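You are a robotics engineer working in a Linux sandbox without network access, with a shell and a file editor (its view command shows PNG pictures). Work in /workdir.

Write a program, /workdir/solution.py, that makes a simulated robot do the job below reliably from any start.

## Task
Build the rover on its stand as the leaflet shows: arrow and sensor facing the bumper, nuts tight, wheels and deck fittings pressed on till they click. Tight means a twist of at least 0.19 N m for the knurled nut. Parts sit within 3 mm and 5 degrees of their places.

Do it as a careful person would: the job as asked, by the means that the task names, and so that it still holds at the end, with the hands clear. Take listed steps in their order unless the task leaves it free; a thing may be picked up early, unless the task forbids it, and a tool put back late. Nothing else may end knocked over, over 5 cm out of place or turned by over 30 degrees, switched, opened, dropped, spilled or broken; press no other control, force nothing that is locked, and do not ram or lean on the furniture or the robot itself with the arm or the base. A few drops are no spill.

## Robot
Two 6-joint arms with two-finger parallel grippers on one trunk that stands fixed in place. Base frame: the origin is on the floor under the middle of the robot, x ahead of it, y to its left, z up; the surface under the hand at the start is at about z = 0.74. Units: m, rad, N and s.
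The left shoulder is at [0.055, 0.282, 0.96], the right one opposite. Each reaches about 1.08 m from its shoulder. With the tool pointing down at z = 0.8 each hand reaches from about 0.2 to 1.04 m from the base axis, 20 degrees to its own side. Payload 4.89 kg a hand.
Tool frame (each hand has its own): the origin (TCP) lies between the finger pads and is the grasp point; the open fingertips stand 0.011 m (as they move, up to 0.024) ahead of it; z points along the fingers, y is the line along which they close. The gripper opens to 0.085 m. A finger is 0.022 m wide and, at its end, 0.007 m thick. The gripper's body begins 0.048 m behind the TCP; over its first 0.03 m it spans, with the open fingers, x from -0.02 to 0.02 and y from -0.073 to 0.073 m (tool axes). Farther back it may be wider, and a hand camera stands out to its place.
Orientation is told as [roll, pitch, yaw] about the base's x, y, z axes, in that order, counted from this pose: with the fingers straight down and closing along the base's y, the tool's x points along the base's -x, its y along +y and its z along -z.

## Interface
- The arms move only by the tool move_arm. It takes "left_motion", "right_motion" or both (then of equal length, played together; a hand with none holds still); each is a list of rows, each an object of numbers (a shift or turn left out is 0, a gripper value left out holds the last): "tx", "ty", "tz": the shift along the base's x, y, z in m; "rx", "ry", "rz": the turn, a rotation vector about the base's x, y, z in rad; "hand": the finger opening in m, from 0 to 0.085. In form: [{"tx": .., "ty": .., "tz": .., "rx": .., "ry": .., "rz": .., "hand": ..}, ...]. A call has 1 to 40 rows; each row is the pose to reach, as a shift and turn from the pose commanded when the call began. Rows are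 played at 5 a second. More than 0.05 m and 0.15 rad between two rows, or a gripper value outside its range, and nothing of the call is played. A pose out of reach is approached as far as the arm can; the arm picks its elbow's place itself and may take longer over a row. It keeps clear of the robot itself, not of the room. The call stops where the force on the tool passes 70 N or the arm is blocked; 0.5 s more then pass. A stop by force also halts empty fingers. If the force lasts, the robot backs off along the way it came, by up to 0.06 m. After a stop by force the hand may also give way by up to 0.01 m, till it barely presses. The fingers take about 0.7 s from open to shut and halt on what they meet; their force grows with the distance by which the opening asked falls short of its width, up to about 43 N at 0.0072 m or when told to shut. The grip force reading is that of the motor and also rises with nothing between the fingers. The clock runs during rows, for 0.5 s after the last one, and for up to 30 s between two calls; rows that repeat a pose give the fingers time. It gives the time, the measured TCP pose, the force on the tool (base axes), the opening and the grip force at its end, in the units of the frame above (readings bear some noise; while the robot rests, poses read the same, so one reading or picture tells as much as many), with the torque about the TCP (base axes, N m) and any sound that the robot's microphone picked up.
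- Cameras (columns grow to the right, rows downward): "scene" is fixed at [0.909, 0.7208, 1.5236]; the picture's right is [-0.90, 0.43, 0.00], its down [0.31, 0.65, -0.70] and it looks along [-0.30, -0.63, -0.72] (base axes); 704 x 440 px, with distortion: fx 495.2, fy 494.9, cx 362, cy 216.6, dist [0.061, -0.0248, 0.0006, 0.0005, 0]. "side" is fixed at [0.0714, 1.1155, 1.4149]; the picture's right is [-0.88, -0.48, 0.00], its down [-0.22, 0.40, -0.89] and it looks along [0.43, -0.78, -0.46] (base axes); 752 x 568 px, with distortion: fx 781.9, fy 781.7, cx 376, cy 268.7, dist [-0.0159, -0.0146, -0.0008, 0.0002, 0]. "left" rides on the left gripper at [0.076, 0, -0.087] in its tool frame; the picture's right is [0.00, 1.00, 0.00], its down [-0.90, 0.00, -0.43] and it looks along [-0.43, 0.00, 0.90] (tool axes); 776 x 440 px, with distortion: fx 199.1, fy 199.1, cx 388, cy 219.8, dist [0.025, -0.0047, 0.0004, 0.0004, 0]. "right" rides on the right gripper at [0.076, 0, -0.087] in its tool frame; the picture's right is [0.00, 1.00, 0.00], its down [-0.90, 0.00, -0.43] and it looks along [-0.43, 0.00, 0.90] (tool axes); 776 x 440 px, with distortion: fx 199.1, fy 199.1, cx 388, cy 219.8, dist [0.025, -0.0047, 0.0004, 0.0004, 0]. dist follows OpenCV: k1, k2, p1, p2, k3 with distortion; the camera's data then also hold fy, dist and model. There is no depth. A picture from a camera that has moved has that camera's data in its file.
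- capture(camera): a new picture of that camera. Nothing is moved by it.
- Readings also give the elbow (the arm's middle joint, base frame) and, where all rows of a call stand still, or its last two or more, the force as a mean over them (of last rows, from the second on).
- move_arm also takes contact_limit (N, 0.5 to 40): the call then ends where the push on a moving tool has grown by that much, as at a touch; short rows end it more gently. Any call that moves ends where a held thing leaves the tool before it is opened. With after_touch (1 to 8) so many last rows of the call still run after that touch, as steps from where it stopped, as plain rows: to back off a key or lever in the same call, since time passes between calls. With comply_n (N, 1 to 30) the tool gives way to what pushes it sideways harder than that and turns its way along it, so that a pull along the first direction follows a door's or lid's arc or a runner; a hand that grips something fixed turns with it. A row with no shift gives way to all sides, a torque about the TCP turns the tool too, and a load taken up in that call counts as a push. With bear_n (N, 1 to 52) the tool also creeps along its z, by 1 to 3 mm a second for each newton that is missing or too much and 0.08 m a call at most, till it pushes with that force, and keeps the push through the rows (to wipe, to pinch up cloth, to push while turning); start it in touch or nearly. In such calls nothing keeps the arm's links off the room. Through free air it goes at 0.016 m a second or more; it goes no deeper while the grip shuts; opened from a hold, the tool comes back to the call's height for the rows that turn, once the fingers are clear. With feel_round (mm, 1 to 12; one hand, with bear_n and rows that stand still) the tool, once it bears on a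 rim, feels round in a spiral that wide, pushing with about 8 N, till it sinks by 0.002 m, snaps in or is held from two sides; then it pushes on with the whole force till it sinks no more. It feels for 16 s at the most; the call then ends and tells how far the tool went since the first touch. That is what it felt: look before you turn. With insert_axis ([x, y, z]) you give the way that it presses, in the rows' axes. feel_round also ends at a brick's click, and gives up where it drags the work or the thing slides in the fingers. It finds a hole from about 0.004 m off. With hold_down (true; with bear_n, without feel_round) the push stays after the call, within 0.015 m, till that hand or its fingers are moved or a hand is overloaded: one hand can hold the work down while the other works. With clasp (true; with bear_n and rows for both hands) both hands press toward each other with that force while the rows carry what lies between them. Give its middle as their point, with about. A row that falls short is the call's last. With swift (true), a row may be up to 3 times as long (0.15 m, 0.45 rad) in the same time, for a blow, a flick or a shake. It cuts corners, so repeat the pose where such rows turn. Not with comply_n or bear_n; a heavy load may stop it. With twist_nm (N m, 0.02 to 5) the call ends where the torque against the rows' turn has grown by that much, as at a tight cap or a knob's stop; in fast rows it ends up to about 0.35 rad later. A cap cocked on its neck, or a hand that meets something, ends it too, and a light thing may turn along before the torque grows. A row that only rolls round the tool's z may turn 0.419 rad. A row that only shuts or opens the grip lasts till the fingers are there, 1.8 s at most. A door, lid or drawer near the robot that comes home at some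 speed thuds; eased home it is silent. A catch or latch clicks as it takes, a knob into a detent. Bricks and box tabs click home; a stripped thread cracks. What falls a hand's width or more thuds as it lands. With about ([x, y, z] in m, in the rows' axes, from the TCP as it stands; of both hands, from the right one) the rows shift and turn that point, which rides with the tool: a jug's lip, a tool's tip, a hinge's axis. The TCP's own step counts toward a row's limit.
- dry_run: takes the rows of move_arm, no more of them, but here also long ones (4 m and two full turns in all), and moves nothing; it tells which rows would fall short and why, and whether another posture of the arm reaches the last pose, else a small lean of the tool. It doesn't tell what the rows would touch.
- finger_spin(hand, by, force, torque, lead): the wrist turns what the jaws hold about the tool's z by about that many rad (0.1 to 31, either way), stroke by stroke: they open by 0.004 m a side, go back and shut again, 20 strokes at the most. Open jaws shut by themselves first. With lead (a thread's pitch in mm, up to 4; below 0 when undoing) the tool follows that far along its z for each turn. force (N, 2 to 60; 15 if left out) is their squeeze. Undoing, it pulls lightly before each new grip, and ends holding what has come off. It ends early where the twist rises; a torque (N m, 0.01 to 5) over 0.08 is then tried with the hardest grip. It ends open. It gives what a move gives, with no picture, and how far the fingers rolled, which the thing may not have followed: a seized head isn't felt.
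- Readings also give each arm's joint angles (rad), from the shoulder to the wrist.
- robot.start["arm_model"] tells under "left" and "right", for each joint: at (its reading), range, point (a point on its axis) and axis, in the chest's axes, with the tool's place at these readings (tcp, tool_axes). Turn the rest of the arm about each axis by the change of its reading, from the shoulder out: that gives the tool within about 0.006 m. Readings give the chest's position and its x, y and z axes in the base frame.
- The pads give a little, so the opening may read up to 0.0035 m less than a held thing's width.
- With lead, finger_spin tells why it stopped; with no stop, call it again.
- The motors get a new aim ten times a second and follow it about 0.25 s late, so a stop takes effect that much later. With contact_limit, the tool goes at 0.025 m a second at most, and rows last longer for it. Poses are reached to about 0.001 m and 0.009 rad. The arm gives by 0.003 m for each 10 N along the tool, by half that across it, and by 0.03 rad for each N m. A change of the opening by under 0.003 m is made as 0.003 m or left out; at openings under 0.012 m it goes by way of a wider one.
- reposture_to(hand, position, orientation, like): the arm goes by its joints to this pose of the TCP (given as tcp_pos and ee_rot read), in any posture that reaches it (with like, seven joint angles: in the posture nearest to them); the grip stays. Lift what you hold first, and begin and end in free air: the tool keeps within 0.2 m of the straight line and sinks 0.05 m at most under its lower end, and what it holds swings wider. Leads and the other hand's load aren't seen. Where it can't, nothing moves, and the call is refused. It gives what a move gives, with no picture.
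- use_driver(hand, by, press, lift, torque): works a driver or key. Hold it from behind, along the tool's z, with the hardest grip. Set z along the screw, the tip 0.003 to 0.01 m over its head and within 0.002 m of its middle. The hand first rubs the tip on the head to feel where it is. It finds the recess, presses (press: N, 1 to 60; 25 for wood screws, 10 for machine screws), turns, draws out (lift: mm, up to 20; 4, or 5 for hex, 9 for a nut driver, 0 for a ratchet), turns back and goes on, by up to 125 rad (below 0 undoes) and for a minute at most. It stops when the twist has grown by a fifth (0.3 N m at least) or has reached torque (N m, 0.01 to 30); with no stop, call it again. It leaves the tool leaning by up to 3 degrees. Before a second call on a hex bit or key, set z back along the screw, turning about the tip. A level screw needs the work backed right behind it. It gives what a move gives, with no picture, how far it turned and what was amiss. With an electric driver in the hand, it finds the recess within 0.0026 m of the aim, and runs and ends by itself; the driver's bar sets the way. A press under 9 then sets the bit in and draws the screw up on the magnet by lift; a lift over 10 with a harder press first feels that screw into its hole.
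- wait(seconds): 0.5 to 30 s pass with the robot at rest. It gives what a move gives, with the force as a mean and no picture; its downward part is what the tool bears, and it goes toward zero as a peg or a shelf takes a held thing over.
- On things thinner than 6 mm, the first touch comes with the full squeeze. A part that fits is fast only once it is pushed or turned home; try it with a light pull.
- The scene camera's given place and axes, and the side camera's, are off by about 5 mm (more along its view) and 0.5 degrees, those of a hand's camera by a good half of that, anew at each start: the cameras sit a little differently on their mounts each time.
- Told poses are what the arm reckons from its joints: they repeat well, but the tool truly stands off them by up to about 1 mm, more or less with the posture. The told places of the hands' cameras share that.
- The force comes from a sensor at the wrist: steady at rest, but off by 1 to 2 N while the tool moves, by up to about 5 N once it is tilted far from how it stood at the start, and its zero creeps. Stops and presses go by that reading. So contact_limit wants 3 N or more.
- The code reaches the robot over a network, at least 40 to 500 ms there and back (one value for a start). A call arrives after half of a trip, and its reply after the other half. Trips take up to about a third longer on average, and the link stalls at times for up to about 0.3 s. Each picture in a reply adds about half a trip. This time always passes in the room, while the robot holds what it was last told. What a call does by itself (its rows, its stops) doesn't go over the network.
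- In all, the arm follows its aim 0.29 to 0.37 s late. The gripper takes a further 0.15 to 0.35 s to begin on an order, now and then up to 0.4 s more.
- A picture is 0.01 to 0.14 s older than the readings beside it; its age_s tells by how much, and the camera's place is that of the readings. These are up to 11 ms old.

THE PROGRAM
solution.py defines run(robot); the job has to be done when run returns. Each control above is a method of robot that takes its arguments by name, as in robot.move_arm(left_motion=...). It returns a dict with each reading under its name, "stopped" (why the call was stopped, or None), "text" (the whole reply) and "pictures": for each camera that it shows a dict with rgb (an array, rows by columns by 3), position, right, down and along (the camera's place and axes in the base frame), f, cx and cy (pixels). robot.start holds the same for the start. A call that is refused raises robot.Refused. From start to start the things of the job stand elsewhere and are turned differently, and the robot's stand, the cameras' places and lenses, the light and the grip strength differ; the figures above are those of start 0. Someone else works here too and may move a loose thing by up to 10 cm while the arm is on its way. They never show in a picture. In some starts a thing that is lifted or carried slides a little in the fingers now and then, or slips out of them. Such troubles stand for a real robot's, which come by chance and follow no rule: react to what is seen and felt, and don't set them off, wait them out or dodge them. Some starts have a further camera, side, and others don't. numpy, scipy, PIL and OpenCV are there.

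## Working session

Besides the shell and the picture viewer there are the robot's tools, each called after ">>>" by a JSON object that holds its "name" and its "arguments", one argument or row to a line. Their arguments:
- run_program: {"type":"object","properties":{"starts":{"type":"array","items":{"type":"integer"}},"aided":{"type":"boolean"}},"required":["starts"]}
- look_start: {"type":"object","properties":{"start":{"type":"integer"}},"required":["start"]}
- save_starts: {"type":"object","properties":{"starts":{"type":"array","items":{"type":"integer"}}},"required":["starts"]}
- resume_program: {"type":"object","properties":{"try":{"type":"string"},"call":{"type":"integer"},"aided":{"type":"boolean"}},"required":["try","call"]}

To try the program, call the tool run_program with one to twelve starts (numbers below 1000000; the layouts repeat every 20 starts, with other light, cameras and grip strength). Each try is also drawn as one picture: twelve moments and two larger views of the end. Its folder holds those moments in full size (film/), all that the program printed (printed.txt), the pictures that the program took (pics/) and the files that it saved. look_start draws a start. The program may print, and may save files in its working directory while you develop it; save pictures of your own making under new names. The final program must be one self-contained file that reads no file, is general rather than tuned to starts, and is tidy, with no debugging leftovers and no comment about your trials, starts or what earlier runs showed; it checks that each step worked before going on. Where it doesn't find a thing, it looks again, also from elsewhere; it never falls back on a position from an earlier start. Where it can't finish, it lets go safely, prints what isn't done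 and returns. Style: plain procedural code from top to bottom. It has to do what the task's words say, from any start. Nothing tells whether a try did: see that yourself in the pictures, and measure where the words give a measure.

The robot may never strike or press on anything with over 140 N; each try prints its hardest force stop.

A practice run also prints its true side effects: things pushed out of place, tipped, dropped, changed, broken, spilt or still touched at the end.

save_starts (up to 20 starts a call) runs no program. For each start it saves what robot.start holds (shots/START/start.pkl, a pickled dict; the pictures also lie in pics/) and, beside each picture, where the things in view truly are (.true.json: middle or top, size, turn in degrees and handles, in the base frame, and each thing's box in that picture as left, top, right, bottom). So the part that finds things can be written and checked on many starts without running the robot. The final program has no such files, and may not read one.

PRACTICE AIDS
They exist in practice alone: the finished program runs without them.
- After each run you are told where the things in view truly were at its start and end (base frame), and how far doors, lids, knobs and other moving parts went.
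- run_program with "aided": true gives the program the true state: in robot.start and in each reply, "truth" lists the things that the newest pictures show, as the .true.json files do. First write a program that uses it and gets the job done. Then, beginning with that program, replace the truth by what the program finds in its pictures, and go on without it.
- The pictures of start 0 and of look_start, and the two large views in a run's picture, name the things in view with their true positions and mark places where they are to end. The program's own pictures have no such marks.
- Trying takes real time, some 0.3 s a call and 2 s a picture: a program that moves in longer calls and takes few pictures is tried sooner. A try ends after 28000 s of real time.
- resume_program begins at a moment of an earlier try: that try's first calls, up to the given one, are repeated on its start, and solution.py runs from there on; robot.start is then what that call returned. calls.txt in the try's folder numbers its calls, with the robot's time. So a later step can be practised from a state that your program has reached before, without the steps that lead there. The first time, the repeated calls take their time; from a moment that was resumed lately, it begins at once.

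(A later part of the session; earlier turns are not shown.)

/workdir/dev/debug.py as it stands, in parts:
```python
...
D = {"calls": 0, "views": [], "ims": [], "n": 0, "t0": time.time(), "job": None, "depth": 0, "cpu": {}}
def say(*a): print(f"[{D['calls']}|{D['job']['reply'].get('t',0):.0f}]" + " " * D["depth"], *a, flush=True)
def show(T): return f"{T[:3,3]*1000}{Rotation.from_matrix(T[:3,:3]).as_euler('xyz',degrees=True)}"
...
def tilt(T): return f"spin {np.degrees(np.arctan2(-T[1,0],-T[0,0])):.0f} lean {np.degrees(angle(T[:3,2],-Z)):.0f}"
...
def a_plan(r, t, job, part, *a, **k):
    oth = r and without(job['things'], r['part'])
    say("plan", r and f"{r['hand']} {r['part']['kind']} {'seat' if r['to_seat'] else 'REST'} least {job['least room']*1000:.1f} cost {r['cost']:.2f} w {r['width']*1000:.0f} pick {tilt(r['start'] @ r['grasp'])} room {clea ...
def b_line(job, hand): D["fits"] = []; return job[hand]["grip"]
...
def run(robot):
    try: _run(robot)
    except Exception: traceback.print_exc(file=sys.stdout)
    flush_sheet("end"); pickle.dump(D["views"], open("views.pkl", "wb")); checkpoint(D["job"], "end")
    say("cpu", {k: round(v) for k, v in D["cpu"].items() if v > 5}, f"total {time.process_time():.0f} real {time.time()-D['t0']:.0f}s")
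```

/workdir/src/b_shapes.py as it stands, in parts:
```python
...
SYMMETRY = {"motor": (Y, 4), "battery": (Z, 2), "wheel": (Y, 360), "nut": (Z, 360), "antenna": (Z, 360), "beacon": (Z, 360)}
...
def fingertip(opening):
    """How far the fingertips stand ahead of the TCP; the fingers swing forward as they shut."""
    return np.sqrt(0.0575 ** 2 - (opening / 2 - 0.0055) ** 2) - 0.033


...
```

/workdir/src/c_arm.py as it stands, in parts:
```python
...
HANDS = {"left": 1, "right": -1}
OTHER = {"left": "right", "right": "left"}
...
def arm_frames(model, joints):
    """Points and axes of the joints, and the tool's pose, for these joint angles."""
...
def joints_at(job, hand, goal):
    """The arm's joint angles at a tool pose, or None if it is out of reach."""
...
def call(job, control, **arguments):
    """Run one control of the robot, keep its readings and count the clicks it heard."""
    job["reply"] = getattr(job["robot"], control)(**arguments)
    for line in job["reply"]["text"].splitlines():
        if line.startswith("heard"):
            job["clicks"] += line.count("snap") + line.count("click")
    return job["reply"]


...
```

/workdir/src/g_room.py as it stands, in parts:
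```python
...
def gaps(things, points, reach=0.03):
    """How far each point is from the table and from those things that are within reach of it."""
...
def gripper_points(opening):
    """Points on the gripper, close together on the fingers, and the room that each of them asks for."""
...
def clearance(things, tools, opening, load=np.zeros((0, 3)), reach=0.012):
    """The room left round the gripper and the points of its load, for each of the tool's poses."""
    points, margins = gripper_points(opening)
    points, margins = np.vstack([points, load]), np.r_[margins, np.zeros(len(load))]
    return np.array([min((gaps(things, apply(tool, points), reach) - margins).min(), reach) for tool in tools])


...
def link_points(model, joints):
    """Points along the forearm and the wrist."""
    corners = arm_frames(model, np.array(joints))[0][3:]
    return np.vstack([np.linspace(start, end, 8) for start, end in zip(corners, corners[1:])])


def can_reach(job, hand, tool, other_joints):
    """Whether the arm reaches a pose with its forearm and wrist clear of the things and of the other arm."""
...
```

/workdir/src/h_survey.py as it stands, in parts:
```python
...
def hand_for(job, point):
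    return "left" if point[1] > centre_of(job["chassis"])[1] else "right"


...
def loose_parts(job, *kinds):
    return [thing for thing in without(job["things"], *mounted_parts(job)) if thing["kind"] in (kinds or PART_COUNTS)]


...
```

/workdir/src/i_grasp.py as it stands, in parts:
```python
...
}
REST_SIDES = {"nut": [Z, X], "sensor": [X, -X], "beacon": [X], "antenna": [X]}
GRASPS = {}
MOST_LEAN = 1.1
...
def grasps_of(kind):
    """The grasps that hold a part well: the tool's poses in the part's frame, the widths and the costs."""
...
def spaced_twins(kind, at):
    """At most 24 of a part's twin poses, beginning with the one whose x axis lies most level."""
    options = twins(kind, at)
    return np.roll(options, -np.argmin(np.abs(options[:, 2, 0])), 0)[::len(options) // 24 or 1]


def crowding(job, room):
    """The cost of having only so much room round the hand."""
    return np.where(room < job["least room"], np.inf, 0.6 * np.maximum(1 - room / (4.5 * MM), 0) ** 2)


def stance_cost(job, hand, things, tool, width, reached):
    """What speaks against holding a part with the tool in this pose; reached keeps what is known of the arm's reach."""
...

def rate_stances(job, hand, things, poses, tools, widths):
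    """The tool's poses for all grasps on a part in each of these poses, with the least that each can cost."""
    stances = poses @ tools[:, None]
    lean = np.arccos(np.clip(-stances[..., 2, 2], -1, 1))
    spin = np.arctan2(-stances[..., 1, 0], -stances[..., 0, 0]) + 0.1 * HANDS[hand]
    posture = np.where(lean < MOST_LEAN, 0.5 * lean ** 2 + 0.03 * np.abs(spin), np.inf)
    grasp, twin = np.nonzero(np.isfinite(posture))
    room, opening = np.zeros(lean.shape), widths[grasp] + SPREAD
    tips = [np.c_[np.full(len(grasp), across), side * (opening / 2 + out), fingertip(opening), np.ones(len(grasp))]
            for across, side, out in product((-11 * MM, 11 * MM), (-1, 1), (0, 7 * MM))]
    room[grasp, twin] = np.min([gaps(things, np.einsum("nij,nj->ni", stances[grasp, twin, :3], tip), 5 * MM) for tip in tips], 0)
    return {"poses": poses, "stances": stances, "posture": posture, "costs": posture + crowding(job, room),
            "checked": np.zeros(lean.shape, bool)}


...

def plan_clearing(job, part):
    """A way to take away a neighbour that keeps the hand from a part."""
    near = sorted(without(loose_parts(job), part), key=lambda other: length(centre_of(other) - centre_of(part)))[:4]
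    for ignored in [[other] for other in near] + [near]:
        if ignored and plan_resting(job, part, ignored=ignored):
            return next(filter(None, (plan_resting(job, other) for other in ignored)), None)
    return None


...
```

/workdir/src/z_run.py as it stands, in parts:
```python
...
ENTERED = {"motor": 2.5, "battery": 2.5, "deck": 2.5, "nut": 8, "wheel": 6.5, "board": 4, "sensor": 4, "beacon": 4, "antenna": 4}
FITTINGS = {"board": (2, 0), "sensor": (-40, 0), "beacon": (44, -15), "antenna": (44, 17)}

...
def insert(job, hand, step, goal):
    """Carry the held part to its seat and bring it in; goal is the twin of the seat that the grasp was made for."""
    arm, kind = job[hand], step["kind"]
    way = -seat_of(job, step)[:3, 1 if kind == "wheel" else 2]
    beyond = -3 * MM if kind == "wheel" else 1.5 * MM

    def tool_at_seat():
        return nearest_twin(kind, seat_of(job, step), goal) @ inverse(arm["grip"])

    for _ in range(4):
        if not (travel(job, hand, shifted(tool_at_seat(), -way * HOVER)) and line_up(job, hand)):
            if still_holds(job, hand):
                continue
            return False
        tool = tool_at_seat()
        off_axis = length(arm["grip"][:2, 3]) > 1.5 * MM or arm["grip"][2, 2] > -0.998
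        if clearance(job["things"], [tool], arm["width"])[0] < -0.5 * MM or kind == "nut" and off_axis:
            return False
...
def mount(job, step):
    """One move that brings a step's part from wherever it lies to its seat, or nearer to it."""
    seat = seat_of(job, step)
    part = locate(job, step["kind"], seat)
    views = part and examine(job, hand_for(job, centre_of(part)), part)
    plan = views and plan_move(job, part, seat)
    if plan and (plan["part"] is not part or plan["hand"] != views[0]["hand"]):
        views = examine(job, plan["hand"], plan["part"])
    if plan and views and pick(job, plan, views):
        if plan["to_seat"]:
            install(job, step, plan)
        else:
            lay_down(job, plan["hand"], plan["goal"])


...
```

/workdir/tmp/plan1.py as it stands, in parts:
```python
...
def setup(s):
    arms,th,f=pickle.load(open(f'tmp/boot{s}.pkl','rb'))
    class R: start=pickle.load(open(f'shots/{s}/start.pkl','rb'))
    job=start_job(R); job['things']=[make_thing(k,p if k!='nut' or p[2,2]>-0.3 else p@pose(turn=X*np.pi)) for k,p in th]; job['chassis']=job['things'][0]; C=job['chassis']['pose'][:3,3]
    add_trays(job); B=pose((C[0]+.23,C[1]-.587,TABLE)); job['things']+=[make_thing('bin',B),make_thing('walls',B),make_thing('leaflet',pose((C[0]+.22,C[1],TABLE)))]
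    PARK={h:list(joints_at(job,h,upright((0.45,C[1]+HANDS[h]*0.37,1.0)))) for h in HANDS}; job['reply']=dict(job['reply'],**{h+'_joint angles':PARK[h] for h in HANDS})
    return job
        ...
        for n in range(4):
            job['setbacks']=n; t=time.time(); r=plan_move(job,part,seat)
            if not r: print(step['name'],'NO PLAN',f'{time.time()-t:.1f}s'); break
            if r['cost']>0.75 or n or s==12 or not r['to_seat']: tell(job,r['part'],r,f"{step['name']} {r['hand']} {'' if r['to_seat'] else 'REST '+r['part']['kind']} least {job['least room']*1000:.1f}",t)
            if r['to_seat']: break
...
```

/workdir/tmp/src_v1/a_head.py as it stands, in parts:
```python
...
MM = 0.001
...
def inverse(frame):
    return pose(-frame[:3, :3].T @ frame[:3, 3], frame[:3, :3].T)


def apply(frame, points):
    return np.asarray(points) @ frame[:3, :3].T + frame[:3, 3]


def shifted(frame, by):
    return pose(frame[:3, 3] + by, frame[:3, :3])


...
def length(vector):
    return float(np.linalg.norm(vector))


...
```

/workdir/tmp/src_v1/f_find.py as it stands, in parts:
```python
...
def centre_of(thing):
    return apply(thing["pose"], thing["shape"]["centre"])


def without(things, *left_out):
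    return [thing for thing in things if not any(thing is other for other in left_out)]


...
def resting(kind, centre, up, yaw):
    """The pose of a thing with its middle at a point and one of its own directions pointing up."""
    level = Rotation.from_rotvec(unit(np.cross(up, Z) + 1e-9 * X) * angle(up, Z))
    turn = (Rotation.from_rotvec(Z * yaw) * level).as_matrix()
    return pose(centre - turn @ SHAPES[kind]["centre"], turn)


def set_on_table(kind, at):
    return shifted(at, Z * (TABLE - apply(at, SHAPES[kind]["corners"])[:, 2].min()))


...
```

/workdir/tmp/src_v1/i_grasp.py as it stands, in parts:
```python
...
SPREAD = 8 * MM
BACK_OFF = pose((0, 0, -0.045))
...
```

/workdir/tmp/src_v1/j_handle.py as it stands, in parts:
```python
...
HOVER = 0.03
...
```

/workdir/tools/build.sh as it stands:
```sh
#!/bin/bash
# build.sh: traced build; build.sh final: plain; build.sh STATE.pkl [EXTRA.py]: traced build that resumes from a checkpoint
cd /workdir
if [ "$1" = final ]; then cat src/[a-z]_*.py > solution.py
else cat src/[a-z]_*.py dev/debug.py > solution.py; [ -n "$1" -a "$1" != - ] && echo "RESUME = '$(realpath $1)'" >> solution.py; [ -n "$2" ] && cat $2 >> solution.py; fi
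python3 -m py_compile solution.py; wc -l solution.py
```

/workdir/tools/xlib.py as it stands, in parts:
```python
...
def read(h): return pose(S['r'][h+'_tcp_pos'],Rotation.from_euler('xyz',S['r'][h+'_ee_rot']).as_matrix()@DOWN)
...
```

```bash
cd /workdir; export OMP_NUM_THREADS=1 OPENBLAS_NUM_THREADS=1; cat > tmp/r2.py <<'EOF'
exec(open('/workdir/tmp/plan1.py').read().split("if __name__")[0])
for s,kind in ((13,'beacon'),(17,'sensor')):
    job=setup(s); p=loose_parts(job,kind)[0]; print(show(p['pose']), 'lowest', apply(p['pose'],p['shape']['corners'])[:,2].min())
    keep=[t for t in job['things'] if t['kind'] not in ('motor','wheel','deck','battery','nut','board',kind) and not (kind=='beacon' and t['kind']=='sensor')]
    tools,widths,costs=grasps_of(kind); job['least room']=-0.004
    e=rate_stances(job,'right',keep,spaced_twins(kind,p['pose']),tools,widths)
    idx=np.argwhere(np.isfinite(e['costs'])); print(len(idx)); R=[]
    for g,t in idx[::max(1,len(idx)//3000)]:
        T=e['stances'][g,t]; c=clearance(keep,[T],widths[g]+SPREAD)[0]; R.append((c,g,t))
    R.sort(reverse=True); parked=job['reply']['left_joint angles']
    for c,g,t in R[:12]:
        T=e['stances'][g,t]; pts,m=gripper_points(widths[g]+SPREAD); P=apply(T,pts)
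        who=[(th['kind'],round((gaps([th],P)-m).min()*1000,1)) for th in keep if (gaps([th],P)-m).min()<(gaps([],P)-m).min()]
        print(f"{c*1000:.1f}",widths[g],tilt(T),inverse(tools[g])[:3,3]*1000,f"{costs[g]:.2f}",[joints_at(job,'right',S) is not None for S in (T,shifted(T,Z*HOVER),T@BACK_OFF)],can_reach(job,'right',T,parked),who)
EOF
python3 tmp/r2.py
```

```text
[ 902.2  -353.67  748.89] [ 96.22 -72.06 104.63] lowest 0.7390392426050574
13200
-2.4 0.035 (112,30) [-8.   10.3  21.73] 0.73 [True, True, True] False [('antenna', np.float64(-1.0)), ('right tray', np.float64(4.2)), ('bin', np.float64(-2.4))]
-2.4 0.035 (112,30) [-8.   10.3  21.73] 0.72 [True, True, True] False [('antenna', np.float64(-1.0)), ('right tray', np.float64(4.2)), ('bin', np.float64(-2.4))]
-2.4 0.035 (112,30) [-8.   10.3  16.73] 0.49 [True, True, True] False [('antenna', np.float64(-1.7)), ('bin', np.float64(-2.4))]
-2.4 0.035 (112,30) [-8.   10.3  16.73] 0.49 [True, True, True] False [('antenna', np.float64(-1.7)), ('bin', np.float64(-2.4))]
-2.4 0.035 (112,30) [-8.   10.3  16.73] 0.49 [True, True, True] False [('antenna', np.float64(-1.7)), ('bin', np.float64(-2.4))]
-2.4 0.035 (112,30) [-8.   10.3  16.73] 0.49 [True, True, True] False [('antenna', np.float64(-1.7)), ('bin', np.float64(-2.4))]
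-2.4 0.035 (112,30) [-8.   10.3  16.73] 0.49 [True, True, True] False [('antenna', np.float64(-1.7)), ('bin', np.float64(-2.4))]
-2.4 0.035 (112,30) [-8.   10.3  16.73] 0.49 [True, True, True] False [('antenna', np.float64(-1.7)), ('bin', np.float64(-2.4))]
-2.4 0.035 (112,30) [-8.   10.3  16.73] 0.49 [True, True, True] False [('antenna', np.float64(-1.7)), ('bin', np.float64(-2.4))]
-2.4 0.035 (112,30) [-8.   10.3  16.73] 0.49 [True, True, True] False [('antenna', np.float64(-1.7)), ('bin', np.float64(-2.4))]
-2.4 0.035 (112,30) [-8.   10.3  16.73] 0.49 [True, True, True] False [('antenna', np.float64(-1.7)), ('bin', np.float64(-2.4))]
-2.4 0.035 (112,30) [-8.   10.3  16.73] 0.49 [True, True, True] False [('antenna', np.float64(-1.7)), ('bin', np.float64(-2.4))]
[ 795.06 -400.97  756.25] [ 82.99 -56.19 -35.83] lowest 0.7372640538554369
394
0.7 0.0155 (79,57) [-22.3    0.     1.66] 0.47 [False, False, False] False []
0.4 0.0155 (-113,47) [21.75  0.    8.96] 0.50 [False, False, False] False []
0.4 0.0155 (67,47) [-21.75   0.     8.96] 0.50 [False, False, False] False []
-0.1 0.0155 (79,57) [-19.8    0.     3.16] 0.45 [False, False, False] False []
-0.6 0.0155 (-113,47) [24.25  0.    7.46] 0.40 [False, False, False] False [('bin', np.float64(-0.6))]
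-0.6 0.0155 (67,47) [-24.25   0.     7.46] 0.40 [False, False, False] False [('bin', np.float64(-0.6))]
-0.6 0.0155 (-113,47) [21.75  0.    7.46] 0.42 [False, False, False] False []
-0.6 0.0155 (67,47) [-21.75   0.     7.46] 0.42 [False, False, False] False []
-0.7 0.0155 (-113,47) [24.25  0.    5.96] 0.32 [False, False, False] False [('bin', np.float64(-0.7))]
-0.7 0.0155 (67,47) [-24.25   0.     5.96] 0.32 [False, False, False] False [('bin', np.float64(-0.7))]
-0.9 0.0155 (79,57) [-19.8    0.     1.66] 0.37 [False, False, False] False []
-1.6 0.0155 (-113,47) [21.75  0.    5.96] 0.34 [False, False, False] False []
```

```bash
cd /workdir; export OMP_NUM_THREADS=1 OPENBLAS_NUM_THREADS=1; python3 - <<'EOF'
def sub(f, a, b, n=1):
    s=open(f).read(); assert s.count(a)>=1, (f,a); open(f,'w').write(s.replace(a,b) if n==0 else s.replace(a,b,n))
sub('src/g_room.py','arm_frames(model, np.array(joints))[0][3:]','arm_frames(model, np.array(joints))[0][3:6]')
s=open('src/i_grasp.py').read()
s=s.replace('"sensor": [X, -X], "beacon"','"sensor": [X, -X, -Z], "beacon"')
i=s.index('def rate_stances'); j=s.index('def plan_clearing')
s=s[:i]+'''def rate_stances(job, hand, things, kind, places):
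    """The tool's poses for all grasps on a part in all twins of these (pose, cost) places, and the least each can cost."""
    tools, widths, _ = grasps_of(kind)
    poses = np.vstack([spaced_twins(kind, at) for at, _ in places])
    stances = poses @ tools[:, None]
    lean = np.arccos(np.clip(-stances[..., 2, 2], -1, 1))
    spin = np.arctan2(-stances[..., 1, 0], -stances[..., 0, 0]) + 0.1 * HANDS[hand]
    posture = np.where(lean < MOST_LEAN, 0.5 * lean ** 2 + 0.03 * np.abs(spin), np.inf)
    posture += np.repeat([cost for _, cost in places], len(poses) // len(places))
    grasp, twin = np.nonzero(np.isfinite(posture))
    room, opening = np.zeros(lean.shape), widths[grasp] + SPREAD
    tips = [np.c_[np.full(len(grasp), across), side * (opening / 2 + out), fingertip(opening), np.ones(len(grasp))]
            for across, side, out in product((-11 * MM, 11 * MM), (-1, 1), (0, 7 * MM))]
    room[grasp, twin] = np.min([gaps(things, np.einsum("nij,nj->ni", stances[grasp, twin, :3], tip), 5 * MM) for tip in tips], 0)
    return {"poses": poses, "stances": stances, "posture": posture, "costs": posture + crowding(job, room),
            "checked": np.zeros(lean.shape, bool)}


def plan_grasp(job, hand, part, places, to_seat=False):
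    """The best way for a hand to take a part so that it can be put into one of the (pose, cost) places, or None."""
    tools, widths, costs = grasps_of(part["kind"])
    costs = costs + job["random"].random(len(costs)) * job["setbacks"] * 0.05
    if to_seat and part["kind"] == "nut":
        costs[(tools[:, 2, 2] > -0.999) | (np.linalg.norm(tools[:, :2, 3], axis=1) > MM)] = np.inf
    things, reached = without(job["things"], part), {}
    ends = [rate_stances(job, hand, things, part["kind"], end) for end in ([(part["pose"], 0)], places)]
    totals = costs + sum(end["costs"].min(1) for end in ends)
    while np.isfinite(totals.min()):
        best = totals.argmin()
        chosen = [(end, (best, end["costs"][best].argmin())) for end in ends]
        unchecked = [(end, at) for end, at in chosen if not end["checked"][at]]
        if not unchecked:
            start, goal = (end["poses"][at[1]] for end, at in chosen)
            return {"hand": hand, "part": part, "grasp": tools[best], "width": widths[best], "start": start, "goal": goal,
                    "to seat": to_seat, "cost": totals[best]}
        end, at = unchecked[0]
        end["checked"][at] = True
        end["costs"][at] = end["posture"][at] + stance_cost(job, hand, things, end["stances"][at], widths[best], reached)
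        totals[best] = costs[best] + sum(end["costs"][best].min() for end in ends)
    return None


def plan_mounting(job, part, seat):
    """A way straight to the seat, with the nearer hand if it can."""
    near = hand_for(job, centre_of(part))
    hands = (near, OTHER[near]) if abs((centre_of(part) - centre_of(job["chassis"]))[1]) < 0.15 else (near,)
    return next(filter(None, (plan_grasp(job, hand, part, [(seat, 0)], to_seat=True) for hand in hands)), None)


def rest_poses(job, hand, part, up):
    """Poses in which a part lies on the free strip of bench in front of the rover, with a given side up."""
    kind, middle = part["kind"], centre_of(job["chassis"])
    known = [centre_of(thing) for thing in [job["chassis"]] + without(loose_parts(job), part)]
    spot = max((middle + (-0.18, HANDS[hand] * out, 0) for out in (0.07, -0.04, 0.18, 0.29)),
               key=lambda spot: min(0.105, *(length((spot - other)[:2]) for other in known)))
    axis, count = SYMMETRY.get(kind, (Z, 1))
    yaws = np.arange(0, 2 * np.pi / (count if abs(axis @ up) else 1), np.pi / 4)
    return [shifted(set_on_table(kind, resting(kind, spot, up, yaw)), Z * 2 * MM) for yaw in yaws]


def plan_resting(job, part, seat=None):
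    """A way to lay a part down in the open; where a seat is given, so that it can go on to there in the fewest moves."""
    hand, lifted = hand_for(job, centre_of(part)), dict(job, things=without(job["things"], part))
    rests = [at for up in REST_SIDES.get(part["kind"], [Z]) for at in rest_poses(job, hand, part, up)]
    any_rest = plan_grasp(job, hand, part, [(at, 0) for at in rests])
    if not any_rest or seat is None:
        return any_rest
    onward = (plan_mounting(lifted, dict(part, pose=at), seat) for at in rests)
    for _ in range(3):
        places = [(at, plan["cost"]) for at, plan in zip(rests, onward) if plan]
        if places and (plan := plan_grasp(job, hand, part, places)):
            return plan
        onward = (places and plan_grasp(lifted, hand, dict(part, pose=at), places) for at in rests)
    return None


'''+s[j:]
s=s.replace('if ignored and plan_resting(job, part, ignored=ignored):','if ignored and plan_resting(dict(job, things=without(job["things"], *ignored)), part):')
open('src/i_grasp.py','w').write(s)
sub('src/z_run.py','plan["to_seat"]','plan["to seat"]')
sub('src/z_run.py','"beacon": (44, -15), "antenna": (44, 17)}','"antenna": (44, 17), "beacon": (44, -15)}')
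sub('dev/debug.py',"r['to_seat']","r['to seat']",0); sub('tmp/plan1.py',"r['to_seat']","r['to seat']",0); sub('tmp/plan1.py',"range(4)","range(5)"); sub('tmp/plan1.py'," or s==12",""); sub('tmp/plan1.py',"job['setbacks']=n; ","")
EOF
tools/build.sh; (timeout 550 python3 tmp/plan1.py 12 13 14 17 > tmp/o1.txt 2>&1 & timeout 550 python3 tmp/plan1.py 1 8 9 15 4 > tmp/o2.txt 2>&1; wait); cat tmp/o1.txt tmp/o2.txt
```

```text
1798 solution.py
== 12
rear nut right REST nut least 0.8 cost 1.88 w 25 pick (-1,15) room [3.03] place (-135,0) room [12.] grip [ 2.8   0.   21.08] up [ 0. -1.  0.] 20.0s
rear nut right REST nut least 0.8 cost 1.45 w 25 pick (45,30) room [3.71] place (-60,60) room [3.83] grip [-4.92 -0.   22.48] up [0. 0. 1.] 9.5s
rear nut right  least 0.8 cost 0.20 w 25 pick (-0,0) room [4.53] place (8,0) room [4.48] grip [ 0.    0.   20.38] up [-0.  0.  1.] 0.6s
sensor right REST sensor least 0.8 cost 1.44 w 45 pick (-33,19) room [3.78] place (-135,15) room [9.63] grip [52.14  0.    2.91] up [1. 0. 0.] 15.6s
sensor left  least 0.8 cost 0.99 w 45 pick (45,45) room [4.02] place (-0,45) room [12.] grip [-34.41   0.    51.82] up [-0. -0.  1.] 2.6s
beacon right  least 0.8 cost 1.71 w 18 pick (-7,30) room [2.57] place (-82,60) room [1.93] grip [-12.12  -0.    29.89] up [0. 0. 1.] 3.7s
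== 13
rear nut right REST nut least 0.8 cost 0.47 w 25 pick (-32,1) room [3.39] place (-0,0) room [6.53] grip [-0.   -0.   20.38] up [0. 0. 1.] 16.8s
rear nut left  least 0.8 cost 0.20 w 25 pick (-0,0) room [4.53] place (-3,0) room [4.48] grip [-0.   -0.   20.38] up [-0. -0.  1.] 4.8s
board right REST board least 0.8 cost 1.09 w 36 pick (-15,14) room [4.6] place (-45,30) room [4.78] grip [ 2.9   0.   21.63] up [0. 0. 1.] 5.3s
board right  least 0.8 cost 0.57 w 49 pick (45,0) room [11.57] place (0,0) room [4.37] grip [ 0.    0.   24.07] up [0. 0. 1.] 0.3s
sensor right REST sensor least 0.8 cost 1.57 w 16 pick (-74,26) room [3.53] place (90,15) room [7.16] grip [-27.05   0.    25.2 ] up [1. 0. 0.] 28.9s
sensor left  least 0.8 cost 1.10 w 45 pick (-90,60) room [4.24] place (-180,30) room [12.] grip [23.09  0.   60.05] up [0. 0. 1.] 2.9s
beacon right REST beacon least -0.4 cost 2.92 w 35 pick (-68,30) room [-0.22] place (45,0) room [10.86] grip [  2.5  -10.3   21.73] up [-0.71 -0.71  0.  ] 32.6s
beacon right  least 0.8 cost 1.58 w 18 pick (-45,30) room [2.89] place (-78,60) room [2.71] grip [-12.12  -0.    29.89] up [-0. -0.  1.] 0.9s
== 14
front nut right REST nut least 0.8 cost 1.02 w 25 pick (-87,12) room [2.46] place (-0,45) room [5.4] grip [ 6.98  0.   21.56] up [0. 0. 1.] 12.3s
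front nut right  least 0.8 cost 0.20 w 25 pick (-0,0) room [4.53] place (4,0) room [4.48] grip [-0.   -0.   20.38] up [-0. -0.  1.] 0.9s
rear nut right REST nut least 0.8 cost 1.64 w 25 pick (91,15) room [3.13] place (0,15) room [6.] grip [-2.7   0.   16.86] up [ 0. -1.  0.] 16.0s
rear nut right REST nut least 0.8 cost 1.43 w 25 pick (0,30) room [3.71] place (-60,60) room [3.83] grip [-4.92 -0.   22.48] up [0. 0. 1.] 8.3s
rear nut right  least 0.8 cost 0.20 w 25 pick (0,0) room [4.53] place (4,0) room [4.48] grip [-0.   -0.   20.38] up [-0. -0.  1.] 0.5s
sensor right REST sensor least 0.8 cost 1.46 w 16 pick (-59,6) room [3.38] place (90,0) room [11.8] grip [30.5   0.   19.96] up [1. 0. 0.] 14.0s
sensor left  least 0.8 cost 1.01 w 45 pick (-90,45) room [4.02] place (0,45) room [12.] grip [-34.41   0.    51.82] up [-0.  0.  1.] 1.6s
beacon right  least 0.8 cost 1.99 w 18 pick (66,32) room [1.7] place (-71,60) room [1.29] grip [-12.12  -0.    29.89] up [ 0. -0.  1.] 0.8s
== 17
board right  least 0.8 cost 0.94 w 36 pick (-77,15) room [6.42] place (90,15) room [3.17] grip [-4.  -0.  27.2] up [-0.  0.  1.] 0.2s
sensor NO PLAN 2.1s
beacon right REST beacon least 0.8 cost 1.94 w 35 pick (1,1) room [3.25] place (-45,0) room [7.86] grip [ 5.   10.3  18.73] up [-0.97 -0.26  0.  ] 22.2s
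beacon right  least 0.8 cost 1.55 w 18 pick (45,30) room [2.89] place (-75,60) room [2.89] grip [-12.12   0.    29.89] up [-0.  0.  1.] 1.5s
== 1
sensor right  least 0.8 cost 0.92 w 45 pick (-90,38) room [4.49] place (-0,45) room [12.] grip [-36.91   0.    54.32] up [-0. -0.  1.] 5.1s
beacon right REST beacon least 0.8 cost 2.00 w 35 pick (69,3) room [3.96] place (0,0) room [9.36] grip [  0.   -10.3   20.23] up [-1. -0.  0.] 31.1s
beacon right  least 0.8 cost 1.66 w 18 pick (90,60) room [2.86] place (97,30) room [2.32] grip [ 2.    0.   33.51] up [0. 0. 1.] 1.7s
== 8
front nut right REST nut least 0.8 cost 2.09 w 25 pick (103,22) room [1.35] place (0,15) room [6.64] grip [-7.7  -0.   20.31] up [-0.  1.  0.] 22.1s
front nut right REST nut least 0.8 cost 1.43 w 25 pick (0,30) room [3.71] place (-60,60) room [3.83] grip [-4.92 -0.   22.48] up [0. 0. 1.] 12.3s
front nut right  least 0.8 cost 0.20 w 25 pick (-0,0) room [4.53] place (11,0) room [4.48] grip [ 0.    0.   20.38] up [0. 0. 1.] 0.9s
rear nut right REST nut least 0.8 cost 2.07 w 25 pick (170,15) room [0.92] place (-60,60) room [2.41] grip [-2.42  0.   23.98] up [0. 0. 1.] 12.3s
rear nut right  least 0.8 cost 0.20 w 25 pick (-0,0) room [4.53] place (11,0) room [4.48] grip [ 0.    0.   20.38] up [0. 0. 1.] 0.7s
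sensor right REST sensor least 0.8 cost 1.56 w 45 pick (159,18) room [4.51] place (0,0) room [12.] grip [-51.1    0.    20.33] up [1. 0. 0.] 7.9s
sensor right  least 0.8 cost 0.97 w 45 pick (-0,45) room [4.02] place (-0,45) room [12.] grip [-34.41   0.    51.82] up [-0.  0.  1.] 0.1s
beacon right REST beacon least 0.8 cost 1.83 w 18 pick (-43,2) room [4.1] place (0,0) room [8.75] grip [-14.    -0.    21.39] up [-0.  1.  0.] 25.2s
beacon right  least 0.8 cost 1.56 w 18 pick (0,30) room [2.89] place (-79,60) room [2.71] grip [-12.12  -0.    29.89] up [ 0. -0.  1.] 1.0s
== 9
rear nut right REST nut least 0.8 cost 0.65 w 25 pick (94,3) room [1.82] place (-0,0) room [6.53] grip [-2.5   0.   20.38] up [0. 0. 1.] 10.7s
rear nut right  least 0.8 cost 0.20 w 25 pick (-0,0) room [4.53] place (12,0) room [4.48] grip [-0.   -0.   20.38] up [-0. -0.  1.] 0.8s
beacon right REST beacon least 0.8 cost 2.38 w 18 pick (-33,15) room [1.54] place (0,0) room [10.25] grip [11.5   0.   22.89] up [-0.  1.  0.] 24.8s
beacon right  least 0.8 cost 1.56 w 18 pick (0,30) room [2.89] place (102,60) room [2.71] grip [12.12  0.   29.89] up [ 0. -0.  1.] 1.1s
== 15
front right motor right  least 0.8 cost 0.83 w 25 pick (90,1) room [2.05] place (90,0) room [3.15] grip [ 8.1   0.   21.05] up [0. 0. 1.] 0.4s
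board right  least 0.8 cost 0.92 w 36 pick (-87,6) room [5.76] place (90,15) room [3.17] grip [-4.  -0.  27.2] up [-0. -0.  1.] 0.7s
sensor right REST sensor least 0.8 cost 1.11 w 16 pick (9,3) room [4.68] place (90,15) room [4.75] grip [27.05  0.   22.7 ] up [1. 0. 0.] 27.3s
sensor left  least 0.8 cost 1.01 w 45 pick (-90,45) room [4.02] place (-0,45) room [12.] grip [-34.41   0.    51.82] up [-0. -0.  1.] 1.6s
beacon right REST beacon least 0.8 cost 1.97 w 18 pick (-76,4) room [3.81] place (0,0) room [8.75] grip [-14.    -0.    21.39] up [-0.  1.  0.] 23.0s
beacon right  least 0.8 cost 1.63 w 18 pick (0,30) room [2.89] place (-73,60) room [2.08] grip [-12.12  -0.    29.89] up [0. 0. 1.] 1.0s
== 4
sensor right REST sensor least 0.8 cost 1.43 w 45 pick (-161,3) room [3.49] place (0,15) room [8.51] grip [-57.14   0.     0.41] up [1. 0. 0.] 4.5s
sensor right  least 0.8 cost 0.96 w 45 pick (-0,45) room [4.02] place (-0,45) room [12.] grip [-34.41   0.    51.82] up [-0.  0.  1.] 0.1s
beacon right  least 0.8 cost 1.27 w 18 pick (4,34) room [3.] place (-84,30) room [1.94] grip [-2.    0.   33.51] up [-0.  0.  1.] 1.5s
```

>>> {"name": "run_program", "arguments": {
  "starts": [6,0,12,4]
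}}

```text
start 6: the program ran to its end; ended at 2 s after 2 calls; force stops 0; side effects: none; picture: runs/014_start6/film.png
truly, at the start (base frame, m): gear motor middle [0.6, 0.29, 0.762], turned -85.0 degrees; gear motor middle [0.685, 0.299, 0.762], turned -85.0 degrees; gear motor middle [0.62, -0.041, 0.762], turned -90.0 degrees; gear motor middle [0.705, -0.041, 0.762], turned -90.0 degrees; battery pack middle [0.572, 0.49, 0.761], turned 117.0 degrees; top deck middle [0.754, 0.355, 0.762], turned 6.0 degrees; rover wheel middle [0.589, 0.388, 0.777], turned -174.0 degrees; rover wheel middle [0.674, 0.397, 0.777], turned -174.0 degrees; rover wheel middle [0.619, -0.14, 0.777], turned 0.0 degrees; rover wheel middle [0.706, -0.14, 0.777], turned 180.0 degrees; knurled nut middle [0.698, -0.193, 0.756], turned 118.0 degrees; knurled nut middle [0.621, -0.294, 0.751], turned 48.0 degrees; controller board middle [0.756, 0.001, 0.763], turned 175.0 degrees; range sensor middle [0.786, -0.123, 0.787], turned -90.0 degrees; stub antenna middle [0.788, -0.19, 0.794], turned -90.0 degrees; signal beacon middle [0.861, -0.286, 0.749], turned -17.0 degrees
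truly, at the end (base frame, m): gear motor middle [0.6, 0.29, 0.762], turned -85.0 degrees; gear motor middle [0.685, 0.299, 0.762], turned -85.0 degrees; gear motor middle [0.62, -0.041, 0.762], turned -90.0 degrees; gear motor middle [0.705, -0.041, 0.762], turned -90.0 degrees; battery pack middle [0.572, 0.49, 0.761], turned 117.0 degrees; top deck middle [0.754, 0.355, 0.762], turned 6.0 degrees; rover wheel middle [0.589, 0.388, 0.777], turned -174.0 degrees; rover wheel middle [0.674, 0.397, 0.777], turned -174.0 degrees; rover wheel middle [0.619, -0.14, 0.777], turned 0.0 degrees; rover wheel middle [0.706, -0.14, 0.777], turned 180.0 degrees; knurled nut middle [0.698, -0.193, 0.756], turned 118.0 degrees; knurled nut middle [0.621, -0.294, 0.751], turned 48.0 degrees; controller board middle [0.756, 0.001, 0.763], turned 175.0 degrees; range sensor middle [0.786, -0.123, 0.787], turned -90.0 degrees; stub antenna middle [0.788, -0.19, 0.794], turned -90.0 degrees; signal beacon middle [0.861, -0.286, 0.749], turned -17.0 degrees
Traceback (most recent call last):
  File "solution.py", line 1795, in run
    try: _run(robot)
         ~~~~^^^^^^^
  File "solution.py", line 1682, in run
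    undone = build(job) if survey(job) else ["everything, as the chassis was not found"]
                           ~~~~~~^^^^^
  File "solution.py", line 1793, in survey
    def survey(job): return bool(RESUME) or _survey(job)
                                            ~~~~~~~^^^^^
  File "solution.py", line 1702, in wrapper
    t = time.process_time(); r = inner(*a, **k); D["cpu"][name] = D["cpu"].get(name, 0) + time.process_time() - t
                                 ~~~~~^^^^^^^^^
  File "solution.py", line 1100, in survey
    high_views = find_chassis(job)
  File "solution.py", line 1046, in find_chassis
    views += views_from(job, hand, [upright((ahead + more, side * out, 1.07), side * spin, -Y * lean)
             ~~~~~~~~~~^^^^^^^^^^^^^^^^^^^^^^^^^^^^^^^^^^^^^^^^^^^^^^^^^^^^^^^^^^^^^^^^^^^^^^^^^^^^^^
  File "solution.py", line 993, in views_from
    return [take_view(job, hand) for goal in goals if goal is not None and travel(job, hand, goal, OPEN)]
            ~~~~~~~~~^^^^^^^^^^^
  File "solution.py", line 1702, in wrapper
    t = time.process_time(); r = inner(*a, **k); D["cpu"][name] = D["cpu"].get(name, 0) + time.process_time() - t
                                 ~~~~~^^^^^^^^^
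  File "solution.py", line 972, in take_view
    view, arm = make_view(job, hand, picture), job[hand]
                ~~~~~~~~~^^^^^^^^^^^^^^^^^^^^
  File "solution.py", line 507, in make_view
    return {"hand": hand, "told": pose(picture["position"], axes), "opening": read_opening(job, hand),
                                                                              ~~~~~~~~~~~~^^^^^^^^^^^
  File "solution.py", line 333, in read_opening
    return job["reply"][hand + "_opening"]
           ~~~~~~~~~~~~^^^^^^^^^^^^^^^^^^^
KeyError: 'left_opening'
[2|0] cpu {} total 1 real 3s

start 0: the program ran to its end; ended at 2 s after 2 calls; force stops 0; side effects: none; picture: runs/014_start0/film.png
truly, at the start (base frame, m): gear motor middle [0.617, 0.277, 0.762], turned -93.0 degrees; gear motor middle [0.702, 0.273, 0.762], turned -93.0 degrees; gear motor middle [0.62, -0.091, 0.762], turned -90.0 degrees; gear motor middle [0.705, -0.091, 0.762], turned -90.0 degrees; battery pack middle [0.566, 0.483, 0.76], turned 156.0 degrees; top deck middle [0.779, 0.319, 0.762], turned -2.0 degrees; rover wheel middle [0.62, 0.375, 0.777], turned 177.0 degrees; rover wheel middle [0.705, 0.372, 0.777], turned 177.0 degrees; rover wheel middle [0.619, -0.19, 0.777], turned 0.0 degrees; rover wheel middle [0.706, -0.19, 0.777], turned 180.0 degrees; knurled nut middle [0.737, -0.235, 0.756], turned -178.0 degrees; knurled nut middle [0.631, -0.235, 0.756], turned 103.0 degrees; controller board middle [0.788, -0.085, 0.764], turned -90.0 degrees; range sensor middle [0.686, -0.311, 0.758], turned -162.0 degrees; stub antenna middle [0.788, -0.24, 0.794], turned -90.0 degrees; signal beacon middle [0.761, 0.03, 0.749], turned -99.0 degrees
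truly, at the end (base frame, m): gear motor middle [0.617, 0.277, 0.762], turned -93.0 degrees; gear motor middle [0.702, 0.273, 0.762], turned -93.0 degrees; gear motor middle [0.62, -0.091, 0.762], turned -90.0 degrees; gear motor middle [0.705, -0.091, 0.762], turned -90.0 degrees; battery pack middle [0.566, 0.483, 0.76], turned 156.0 degrees; top deck middle [0.779, 0.319, 0.762], turned -2.0 degrees; rover wheel middle [0.62, 0.375, 0.777], turned 177.0 degrees; rover wheel middle [0.705, 0.372, 0.777], turned 177.0 degrees; rover wheel middle [0.619, -0.19, 0.777], turned 0.0 degrees; rover wheel middle [0.706, -0.19, 0.777], turned 180.0 degrees; knurled nut middle [0.737, -0.235, 0.756], turned -178.0 degrees; knurled nut middle [0.631, -0.235, 0.756], turned 103.0 degrees; controller board middle [0.788, -0.085, 0.764], turned -90.0 degrees; range sensor middle [0.686, -0.311, 0.758], turned -162.0 degrees; stub antenna middle [0.788, -0.24, 0.794], turned -90.0 degrees; signal beacon middle [0.761, 0.03, 0.749], turned -99.0 degrees
Traceback (most recent call last):
  File "solution.py", line 1795, in run
    try: _run(robot)
         ~~~~^^^^^^^
  File "solution.py", line 1682, in run
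    undone = build(job) if survey(job) else ["everything, as the chassis was not found"]
                           ~~~~~~^^^^^
  File "solution.py", line 1793, in survey
    def survey(job): return bool(RESUME) or _survey(job)
                                            ~~~~~~~^^^^^
  File "solution.py", line 1702, in wrapper
    t = time.process_time(); r = inner(*a, **k); D["cpu"][name] = D["cpu"].get(name, 0) + time.process_time() - t
                                 ~~~~~^^^^^^^^^
  File "solution.py", line 1100, in survey
    high_views = find_chassis(job)
  File "solution.py", line 1046, in find_chassis
    views += views_from(job, hand, [upright((ahead + more, side * out, 1.07), side * spin, -Y * lean)
             ~~~~~~~~~~^^^^^^^^^^^^^^^^^^^^^^^^^^^^^^^^^^^^^^^^^^^^^^^^^^^^^^^^^^^^^^^^^^^^^^^^^^^^^^
  File "solution.py", line 993, in views_from
    return [take_view(job, hand) for goal in goals if goal is not None and travel(job, hand, goal, OPEN)]
            ~~~~~~~~~^^^^^^^^^^^
  File "solution.py", line 1702, in wrapper
    t = time.process_time(); r = inner(*a, **k); D["cpu"][name] = D["cpu"].get(name, 0) + time.process_time() - t
                                 ~~~~~^^^^^^^^^
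  File "solution.py", line 972, in take_view
    view, arm = make_view(job, hand, picture), job[hand]
                ~~~~~~~~~^^^^^^^^^^^^^^^^^^^^
  File "solution.py", line 507, in make_view
    return {"hand": hand, "told": pose(picture["position"], axes), "opening": read_opening(job, hand),
                                                                              ~~~~~~~~~~~~^^^^^^^^^^^
  File "solution.py", line 333, in read_opening
    return job["reply"][hand + "_opening"]
           ~~~~~~~~~~~~^^^^^^^^^^^^^^^^^^^
KeyError: 'left_opening'
[2|0] cpu {} total 1 real 3s

start 12: the program ran to its end; ended at 2 s after 2 calls; force stops 0; side effects: none; picture: runs/014_start12/film.png
truly, at the start (base frame, m): gear motor middle [0.564, 0.221, 0.762], turned -95.0 degrees; gear motor middle [0.649, 0.214, 0.762], turned -95.0 degrees; gear motor middle [0.62, -0.141, 0.762], turned -90.0 degrees; gear motor middle [0.705, -0.141, 0.762], turned -90.0 degrees; battery pack middle [0.645, 0.372, 0.761], turned 171.0 degrees; top deck middle [0.728, 0.258, 0.762], turned -4.0 degrees; rover wheel middle [0.571, 0.319, 0.777], turned 176.0 degrees; rover wheel middle [0.656, 0.313, 0.777], turned 176.0 degrees; rover wheel middle [0.619, -0.24, 0.777], turned 0.0 degrees; rover wheel middle [0.706, -0.24, 0.777], turned 180.0 degrees; knurled nut middle [0.845, -0.368, 0.752], turned 85.0 degrees; knurled nut middle [0.677, -0.311, 0.756], turned -91.0 degrees; controller board middle [0.788, -0.135, 0.764], turned -90.0 degrees; range sensor middle [0.821, -0.284, 0.762], turned 56.0 degrees; stub antenna middle [0.788, -0.29, 0.794], turned -90.0 degrees; signal beacon middle [0.654, -0.378, 0.758], turned 92.0 degrees
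truly, at the end (base frame, m): gear motor middle [0.564, 0.221, 0.762], turned -95.0 degrees; gear motor middle [0.649, 0.214, 0.762], turned -95.0 degrees; gear motor middle [0.62, -0.141, 0.762], turned -90.0 degrees; gear motor middle [0.705, -0.141, 0.762], turned -90.0 degrees; battery pack middle [0.645, 0.372, 0.761], turned 171.0 degrees; top deck middle [0.728, 0.258, 0.762], turned -4.0 degrees; rover wheel middle [0.571, 0.319, 0.777], turned 176.0 degrees; rover wheel middle [0.656, 0.313, 0.777], turned 176.0 degrees; rover wheel middle [0.619, -0.24, 0.777], turned 0.0 degrees; rover wheel middle [0.706, -0.24, 0.777], turned 180.0 degrees; knurled nut middle [0.845, -0.368, 0.752], turned 85.0 degrees; knurled nut middle [0.677, -0.311, 0.756], turned -91.0 degrees; controller board middle [0.788, -0.135, 0.764], turned -90.0 degrees; range sensor middle [0.821, -0.284, 0.762], turned 56.0 degrees; stub antenna middle [0.788, -0.29, 0.794], turned -90.0 degrees; signal beacon middle [0.654, -0.378, 0.758], turned 92.0 degrees
Traceback (most recent call last):
  File "solution.py", line 1795, in run
    try: _run(robot)
         ~~~~^^^^^^^
  File "solution.py", line 1682, in run
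    undone = build(job) if survey(job) else ["everything, as the chassis was not found"]
                           ~~~~~~^^^^^
  File "solution.py", line 1793, in survey
    def survey(job): return bool(RESUME) or _survey(job)
                                            ~~~~~~~^^^^^
  File "solution.py", line 1702, in wrapper
    t = time.process_time(); r = inner(*a, **k); D["cpu"][name] = D["cpu"].get(name, 0) + time.process_time() - t
                                 ~~~~~^^^^^^^^^
  File "solution.py", line 1100, in survey
    high_views = find_chassis(job)
  File "solution.py", line 1046, in find_chassis
    views += views_from(job, hand, [upright((ahead + more, side * out, 1.07), side * spin, -Y * lean)
             ~~~~~~~~~~^^^^^^^^^^^^^^^^^^^^^^^^^^^^^^^^^^^^^^^^^^^^^^^^^^^^^^^^^^^^^^^^^^^^^^^^^^^^^^
  File "solution.py", line 993, in views_from
    return [take_view(job, hand) for goal in goals if goal is not None and travel(job, hand, goal, OPEN)]
            ~~~~~~~~~^^^^^^^^^^^
  File "solution.py", line 1702, in wrapper
    t = time.process_time(); r = inner(*a, **k); D["cpu"][name] = D["cpu"].get(name, 0) + time.process_time() - t
                                 ~~~~~^^^^^^^^^
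  File "solution.py", line 972, in take_view
    view, arm = make_view(job, hand, picture), job[hand]
                ~~~~~~~~~^^^^^^^^^^^^^^^^^^^^
  File "solution.py", line 507, in make_view
    return {"hand": hand, "told": pose(picture["position"], axes), "opening": read_opening(job, hand),
                                                                              ~~~~~~~~~~~~^^^^^^^^^^^
  File "solution.py", line 333, in read_opening
    return job["reply"][hand + "_opening"]
           ~~~~~~~~~~~~^^^^^^^^^^^^^^^^^^^
KeyError: 'left_opening'
[2|0] cpu {} total 1 real 2s

start 4: the program ran to its end; ended at 2 s after 2 calls; force stops 0; side effects: none; picture: runs/014_start4/film.png
truly, at the start (base frame, m): gear motor middle [0.602, 0.163, 0.762], turned -98.0 degrees; gear motor middle [0.686, 0.153, 0.762], turned -98.0 degrees; gear motor middle [0.618, -0.186, 0.762], turned -88.0 degrees; gear motor middle [0.703, -0.184, 0.762], turned -88.0 degrees; battery pack middle [0.592, 0.336, 0.761], turned -49.0 degrees; top deck middle [0.766, 0.193, 0.762], turned -6.0 degrees; rover wheel middle [0.612, 0.261, 0.777], turned 173.0 degrees; rover wheel middle [0.696, 0.252, 0.777], turned 173.0 degrees; rover wheel middle [0.619, -0.285, 0.777], turned 1.0 degrees; rover wheel middle [0.706, -0.283, 0.777], turned -179.0 degrees; knurled nut middle [0.577, -0.335, 0.756], turned 59.0 degrees; knurled nut middle [0.684, -0.424, 0.756], turned 173.0 degrees; controller board middle [0.684, -0.352, 0.762], turned 126.0 degrees; range sensor middle [0.827, -0.354, 0.76], turned 109.0 degrees; stub antenna middle [0.789, -0.331, 0.794], turned -89.0 degrees; signal beacon middle [0.845, -0.405, 0.753], turned 22.0 degrees
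truly, at the end (base frame, m): gear motor middle [0.602, 0.163, 0.762], turned -98.0 degrees; gear motor middle [0.686, 0.153, 0.762], turned -98.0 degrees; gear motor middle [0.618, -0.186, 0.762], turned -88.0 degrees; gear motor middle [0.703, -0.184, 0.762], turned -88.0 degrees; battery pack middle [0.592, 0.336, 0.761], turned -49.0 degrees; top deck middle [0.766, 0.193, 0.762], turned -6.0 degrees; rover wheel middle [0.612, 0.261, 0.777], turned 173.0 degrees; rover wheel middle [0.696, 0.252, 0.777], turned 173.0 degrees; rover wheel middle [0.619, -0.285, 0.777], turned 1.0 degrees; rover wheel middle [0.706, -0.283, 0.777], turned -179.0 degrees; knurled nut middle [0.577, -0.335, 0.756], turned 59.0 degrees; knurled nut middle [0.684, -0.424, 0.756], turned 173.0 degrees; controller board middle [0.684, -0.352, 0.762], turned 126.0 degrees; range sensor middle [0.827, -0.354, 0.76], turned 109.0 degrees; stub antenna middle [0.789, -0.331, 0.794], turned -89.0 degrees; signal beacon middle [0.845, -0.405, 0.753], turned 22.0 degrees
Traceback (most recent call last):
  File "solution.py", line 1795, in run
    try: _run(robot)
         ~~~~^^^^^^^
  File "solution.py", line 1682, in run
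    undone = build(job) if survey(job) else ["everything, as the chassis was not found"]
                           ~~~~~~^^^^^
  File "solution.py", line 1793, in survey
    def survey(job): return bool(RESUME) or _survey(job)
                                            ~~~~~~~^^^^^
  File "solution.py", line 1702, in wrapper
    t = time.process_time(); r = inner(*a, **k); D["cpu"][name] = D["cpu"].get(name, 0) + time.process_time() - t
                                 ~~~~~^^^^^^^^^
  File "solution.py", line 1100, in survey
    high_views = find_chassis(job)
  File "solution.py", line 1046, in find_chassis
    views += views_from(job, hand, [upright((ahead + more, side * out, 1.07), side * spin, -Y * lean)
             ~~~~~~~~~~^^^^^^^^^^^^^^^^^^^^^^^^^^^^^^^^^^^^^^^^^^^^^^^^^^^^^^^^^^^^^^^^^^^^^^^^^^^^^^
  File "solution.py", line 993, in views_from
    return [take_view(job, hand) for goal in goals if goal is not None and travel(job, hand, goal, OPEN)]
            ~~~~~~~~~^^^^^^^^^^^
  File "solution.py", line 1702, in wrapper
    t = time.process_time(); r = inner(*a, **k); D["cpu"][name] = D["cpu"].get(name, 0) + time.process_time() - t
                                 ~~~~~^^^^^^^^^
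  File "solution.py", line 972, in take_view
    view, arm = make_view(job, hand, picture), job[hand]
                ~~~~~~~~~^^^^^^^^^^^^^^^^^^^^
  File "solution.py", line 507, in make_view
    return {"hand": hand, "told": pose(picture["position"], axes), "opening": read_opening(job, hand),
                                                                              ~~~~~~~~~~~~^^^^^^^^^^^
  File "solution.py", line 333, in read_opening
    return job["reply"][hand + "_opening"]
           ~~~~~~~~~~~~^^^^^^^^^^^^^^^^^^^
KeyError: 'left_opening'
[2|0] cpu {} total 1 real 3s
```

```bash
cd /workdir; python3 - <<'EOF'
def sub(f, a, b, n=1):
    s=open(f).read(); assert s.count(a)>=1, (f,a); open(f,'w').write(s.replace(a,b) if n==0 else s.replace(a,b,n))
sub('src/c_arm.py','''    job["reply"] = getattr(job["robot"], control)(**arguments)
''','''    job["reply"] = {**job["reply"], **getattr(job["robot"], control)(**arguments)}
''')
sub('dev/debug.py','''" " * D["depth"], *a, flush=True)''','''" " * D["depth"], *a, flush=True, file=LOG)''')
sub('dev/debug.py','''def say(*a)''','''LOG = open("trace.txt", "w")
def say(*a)''')
sub('dev/debug.py','''    except Exception: traceback.print_exc(file=sys.stdout)''','''    except Exception: traceback.print_exc(file=LOG); print("CRASH", traceback.format_exc()[-500:])''')
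sub('src/i_grasp.py','"sensor": [X, -X, -Z], "beacon"','"sensor": [X, -X], "beacon"')
EOF
tools/build.sh
```

```text
1799 solution.py
```

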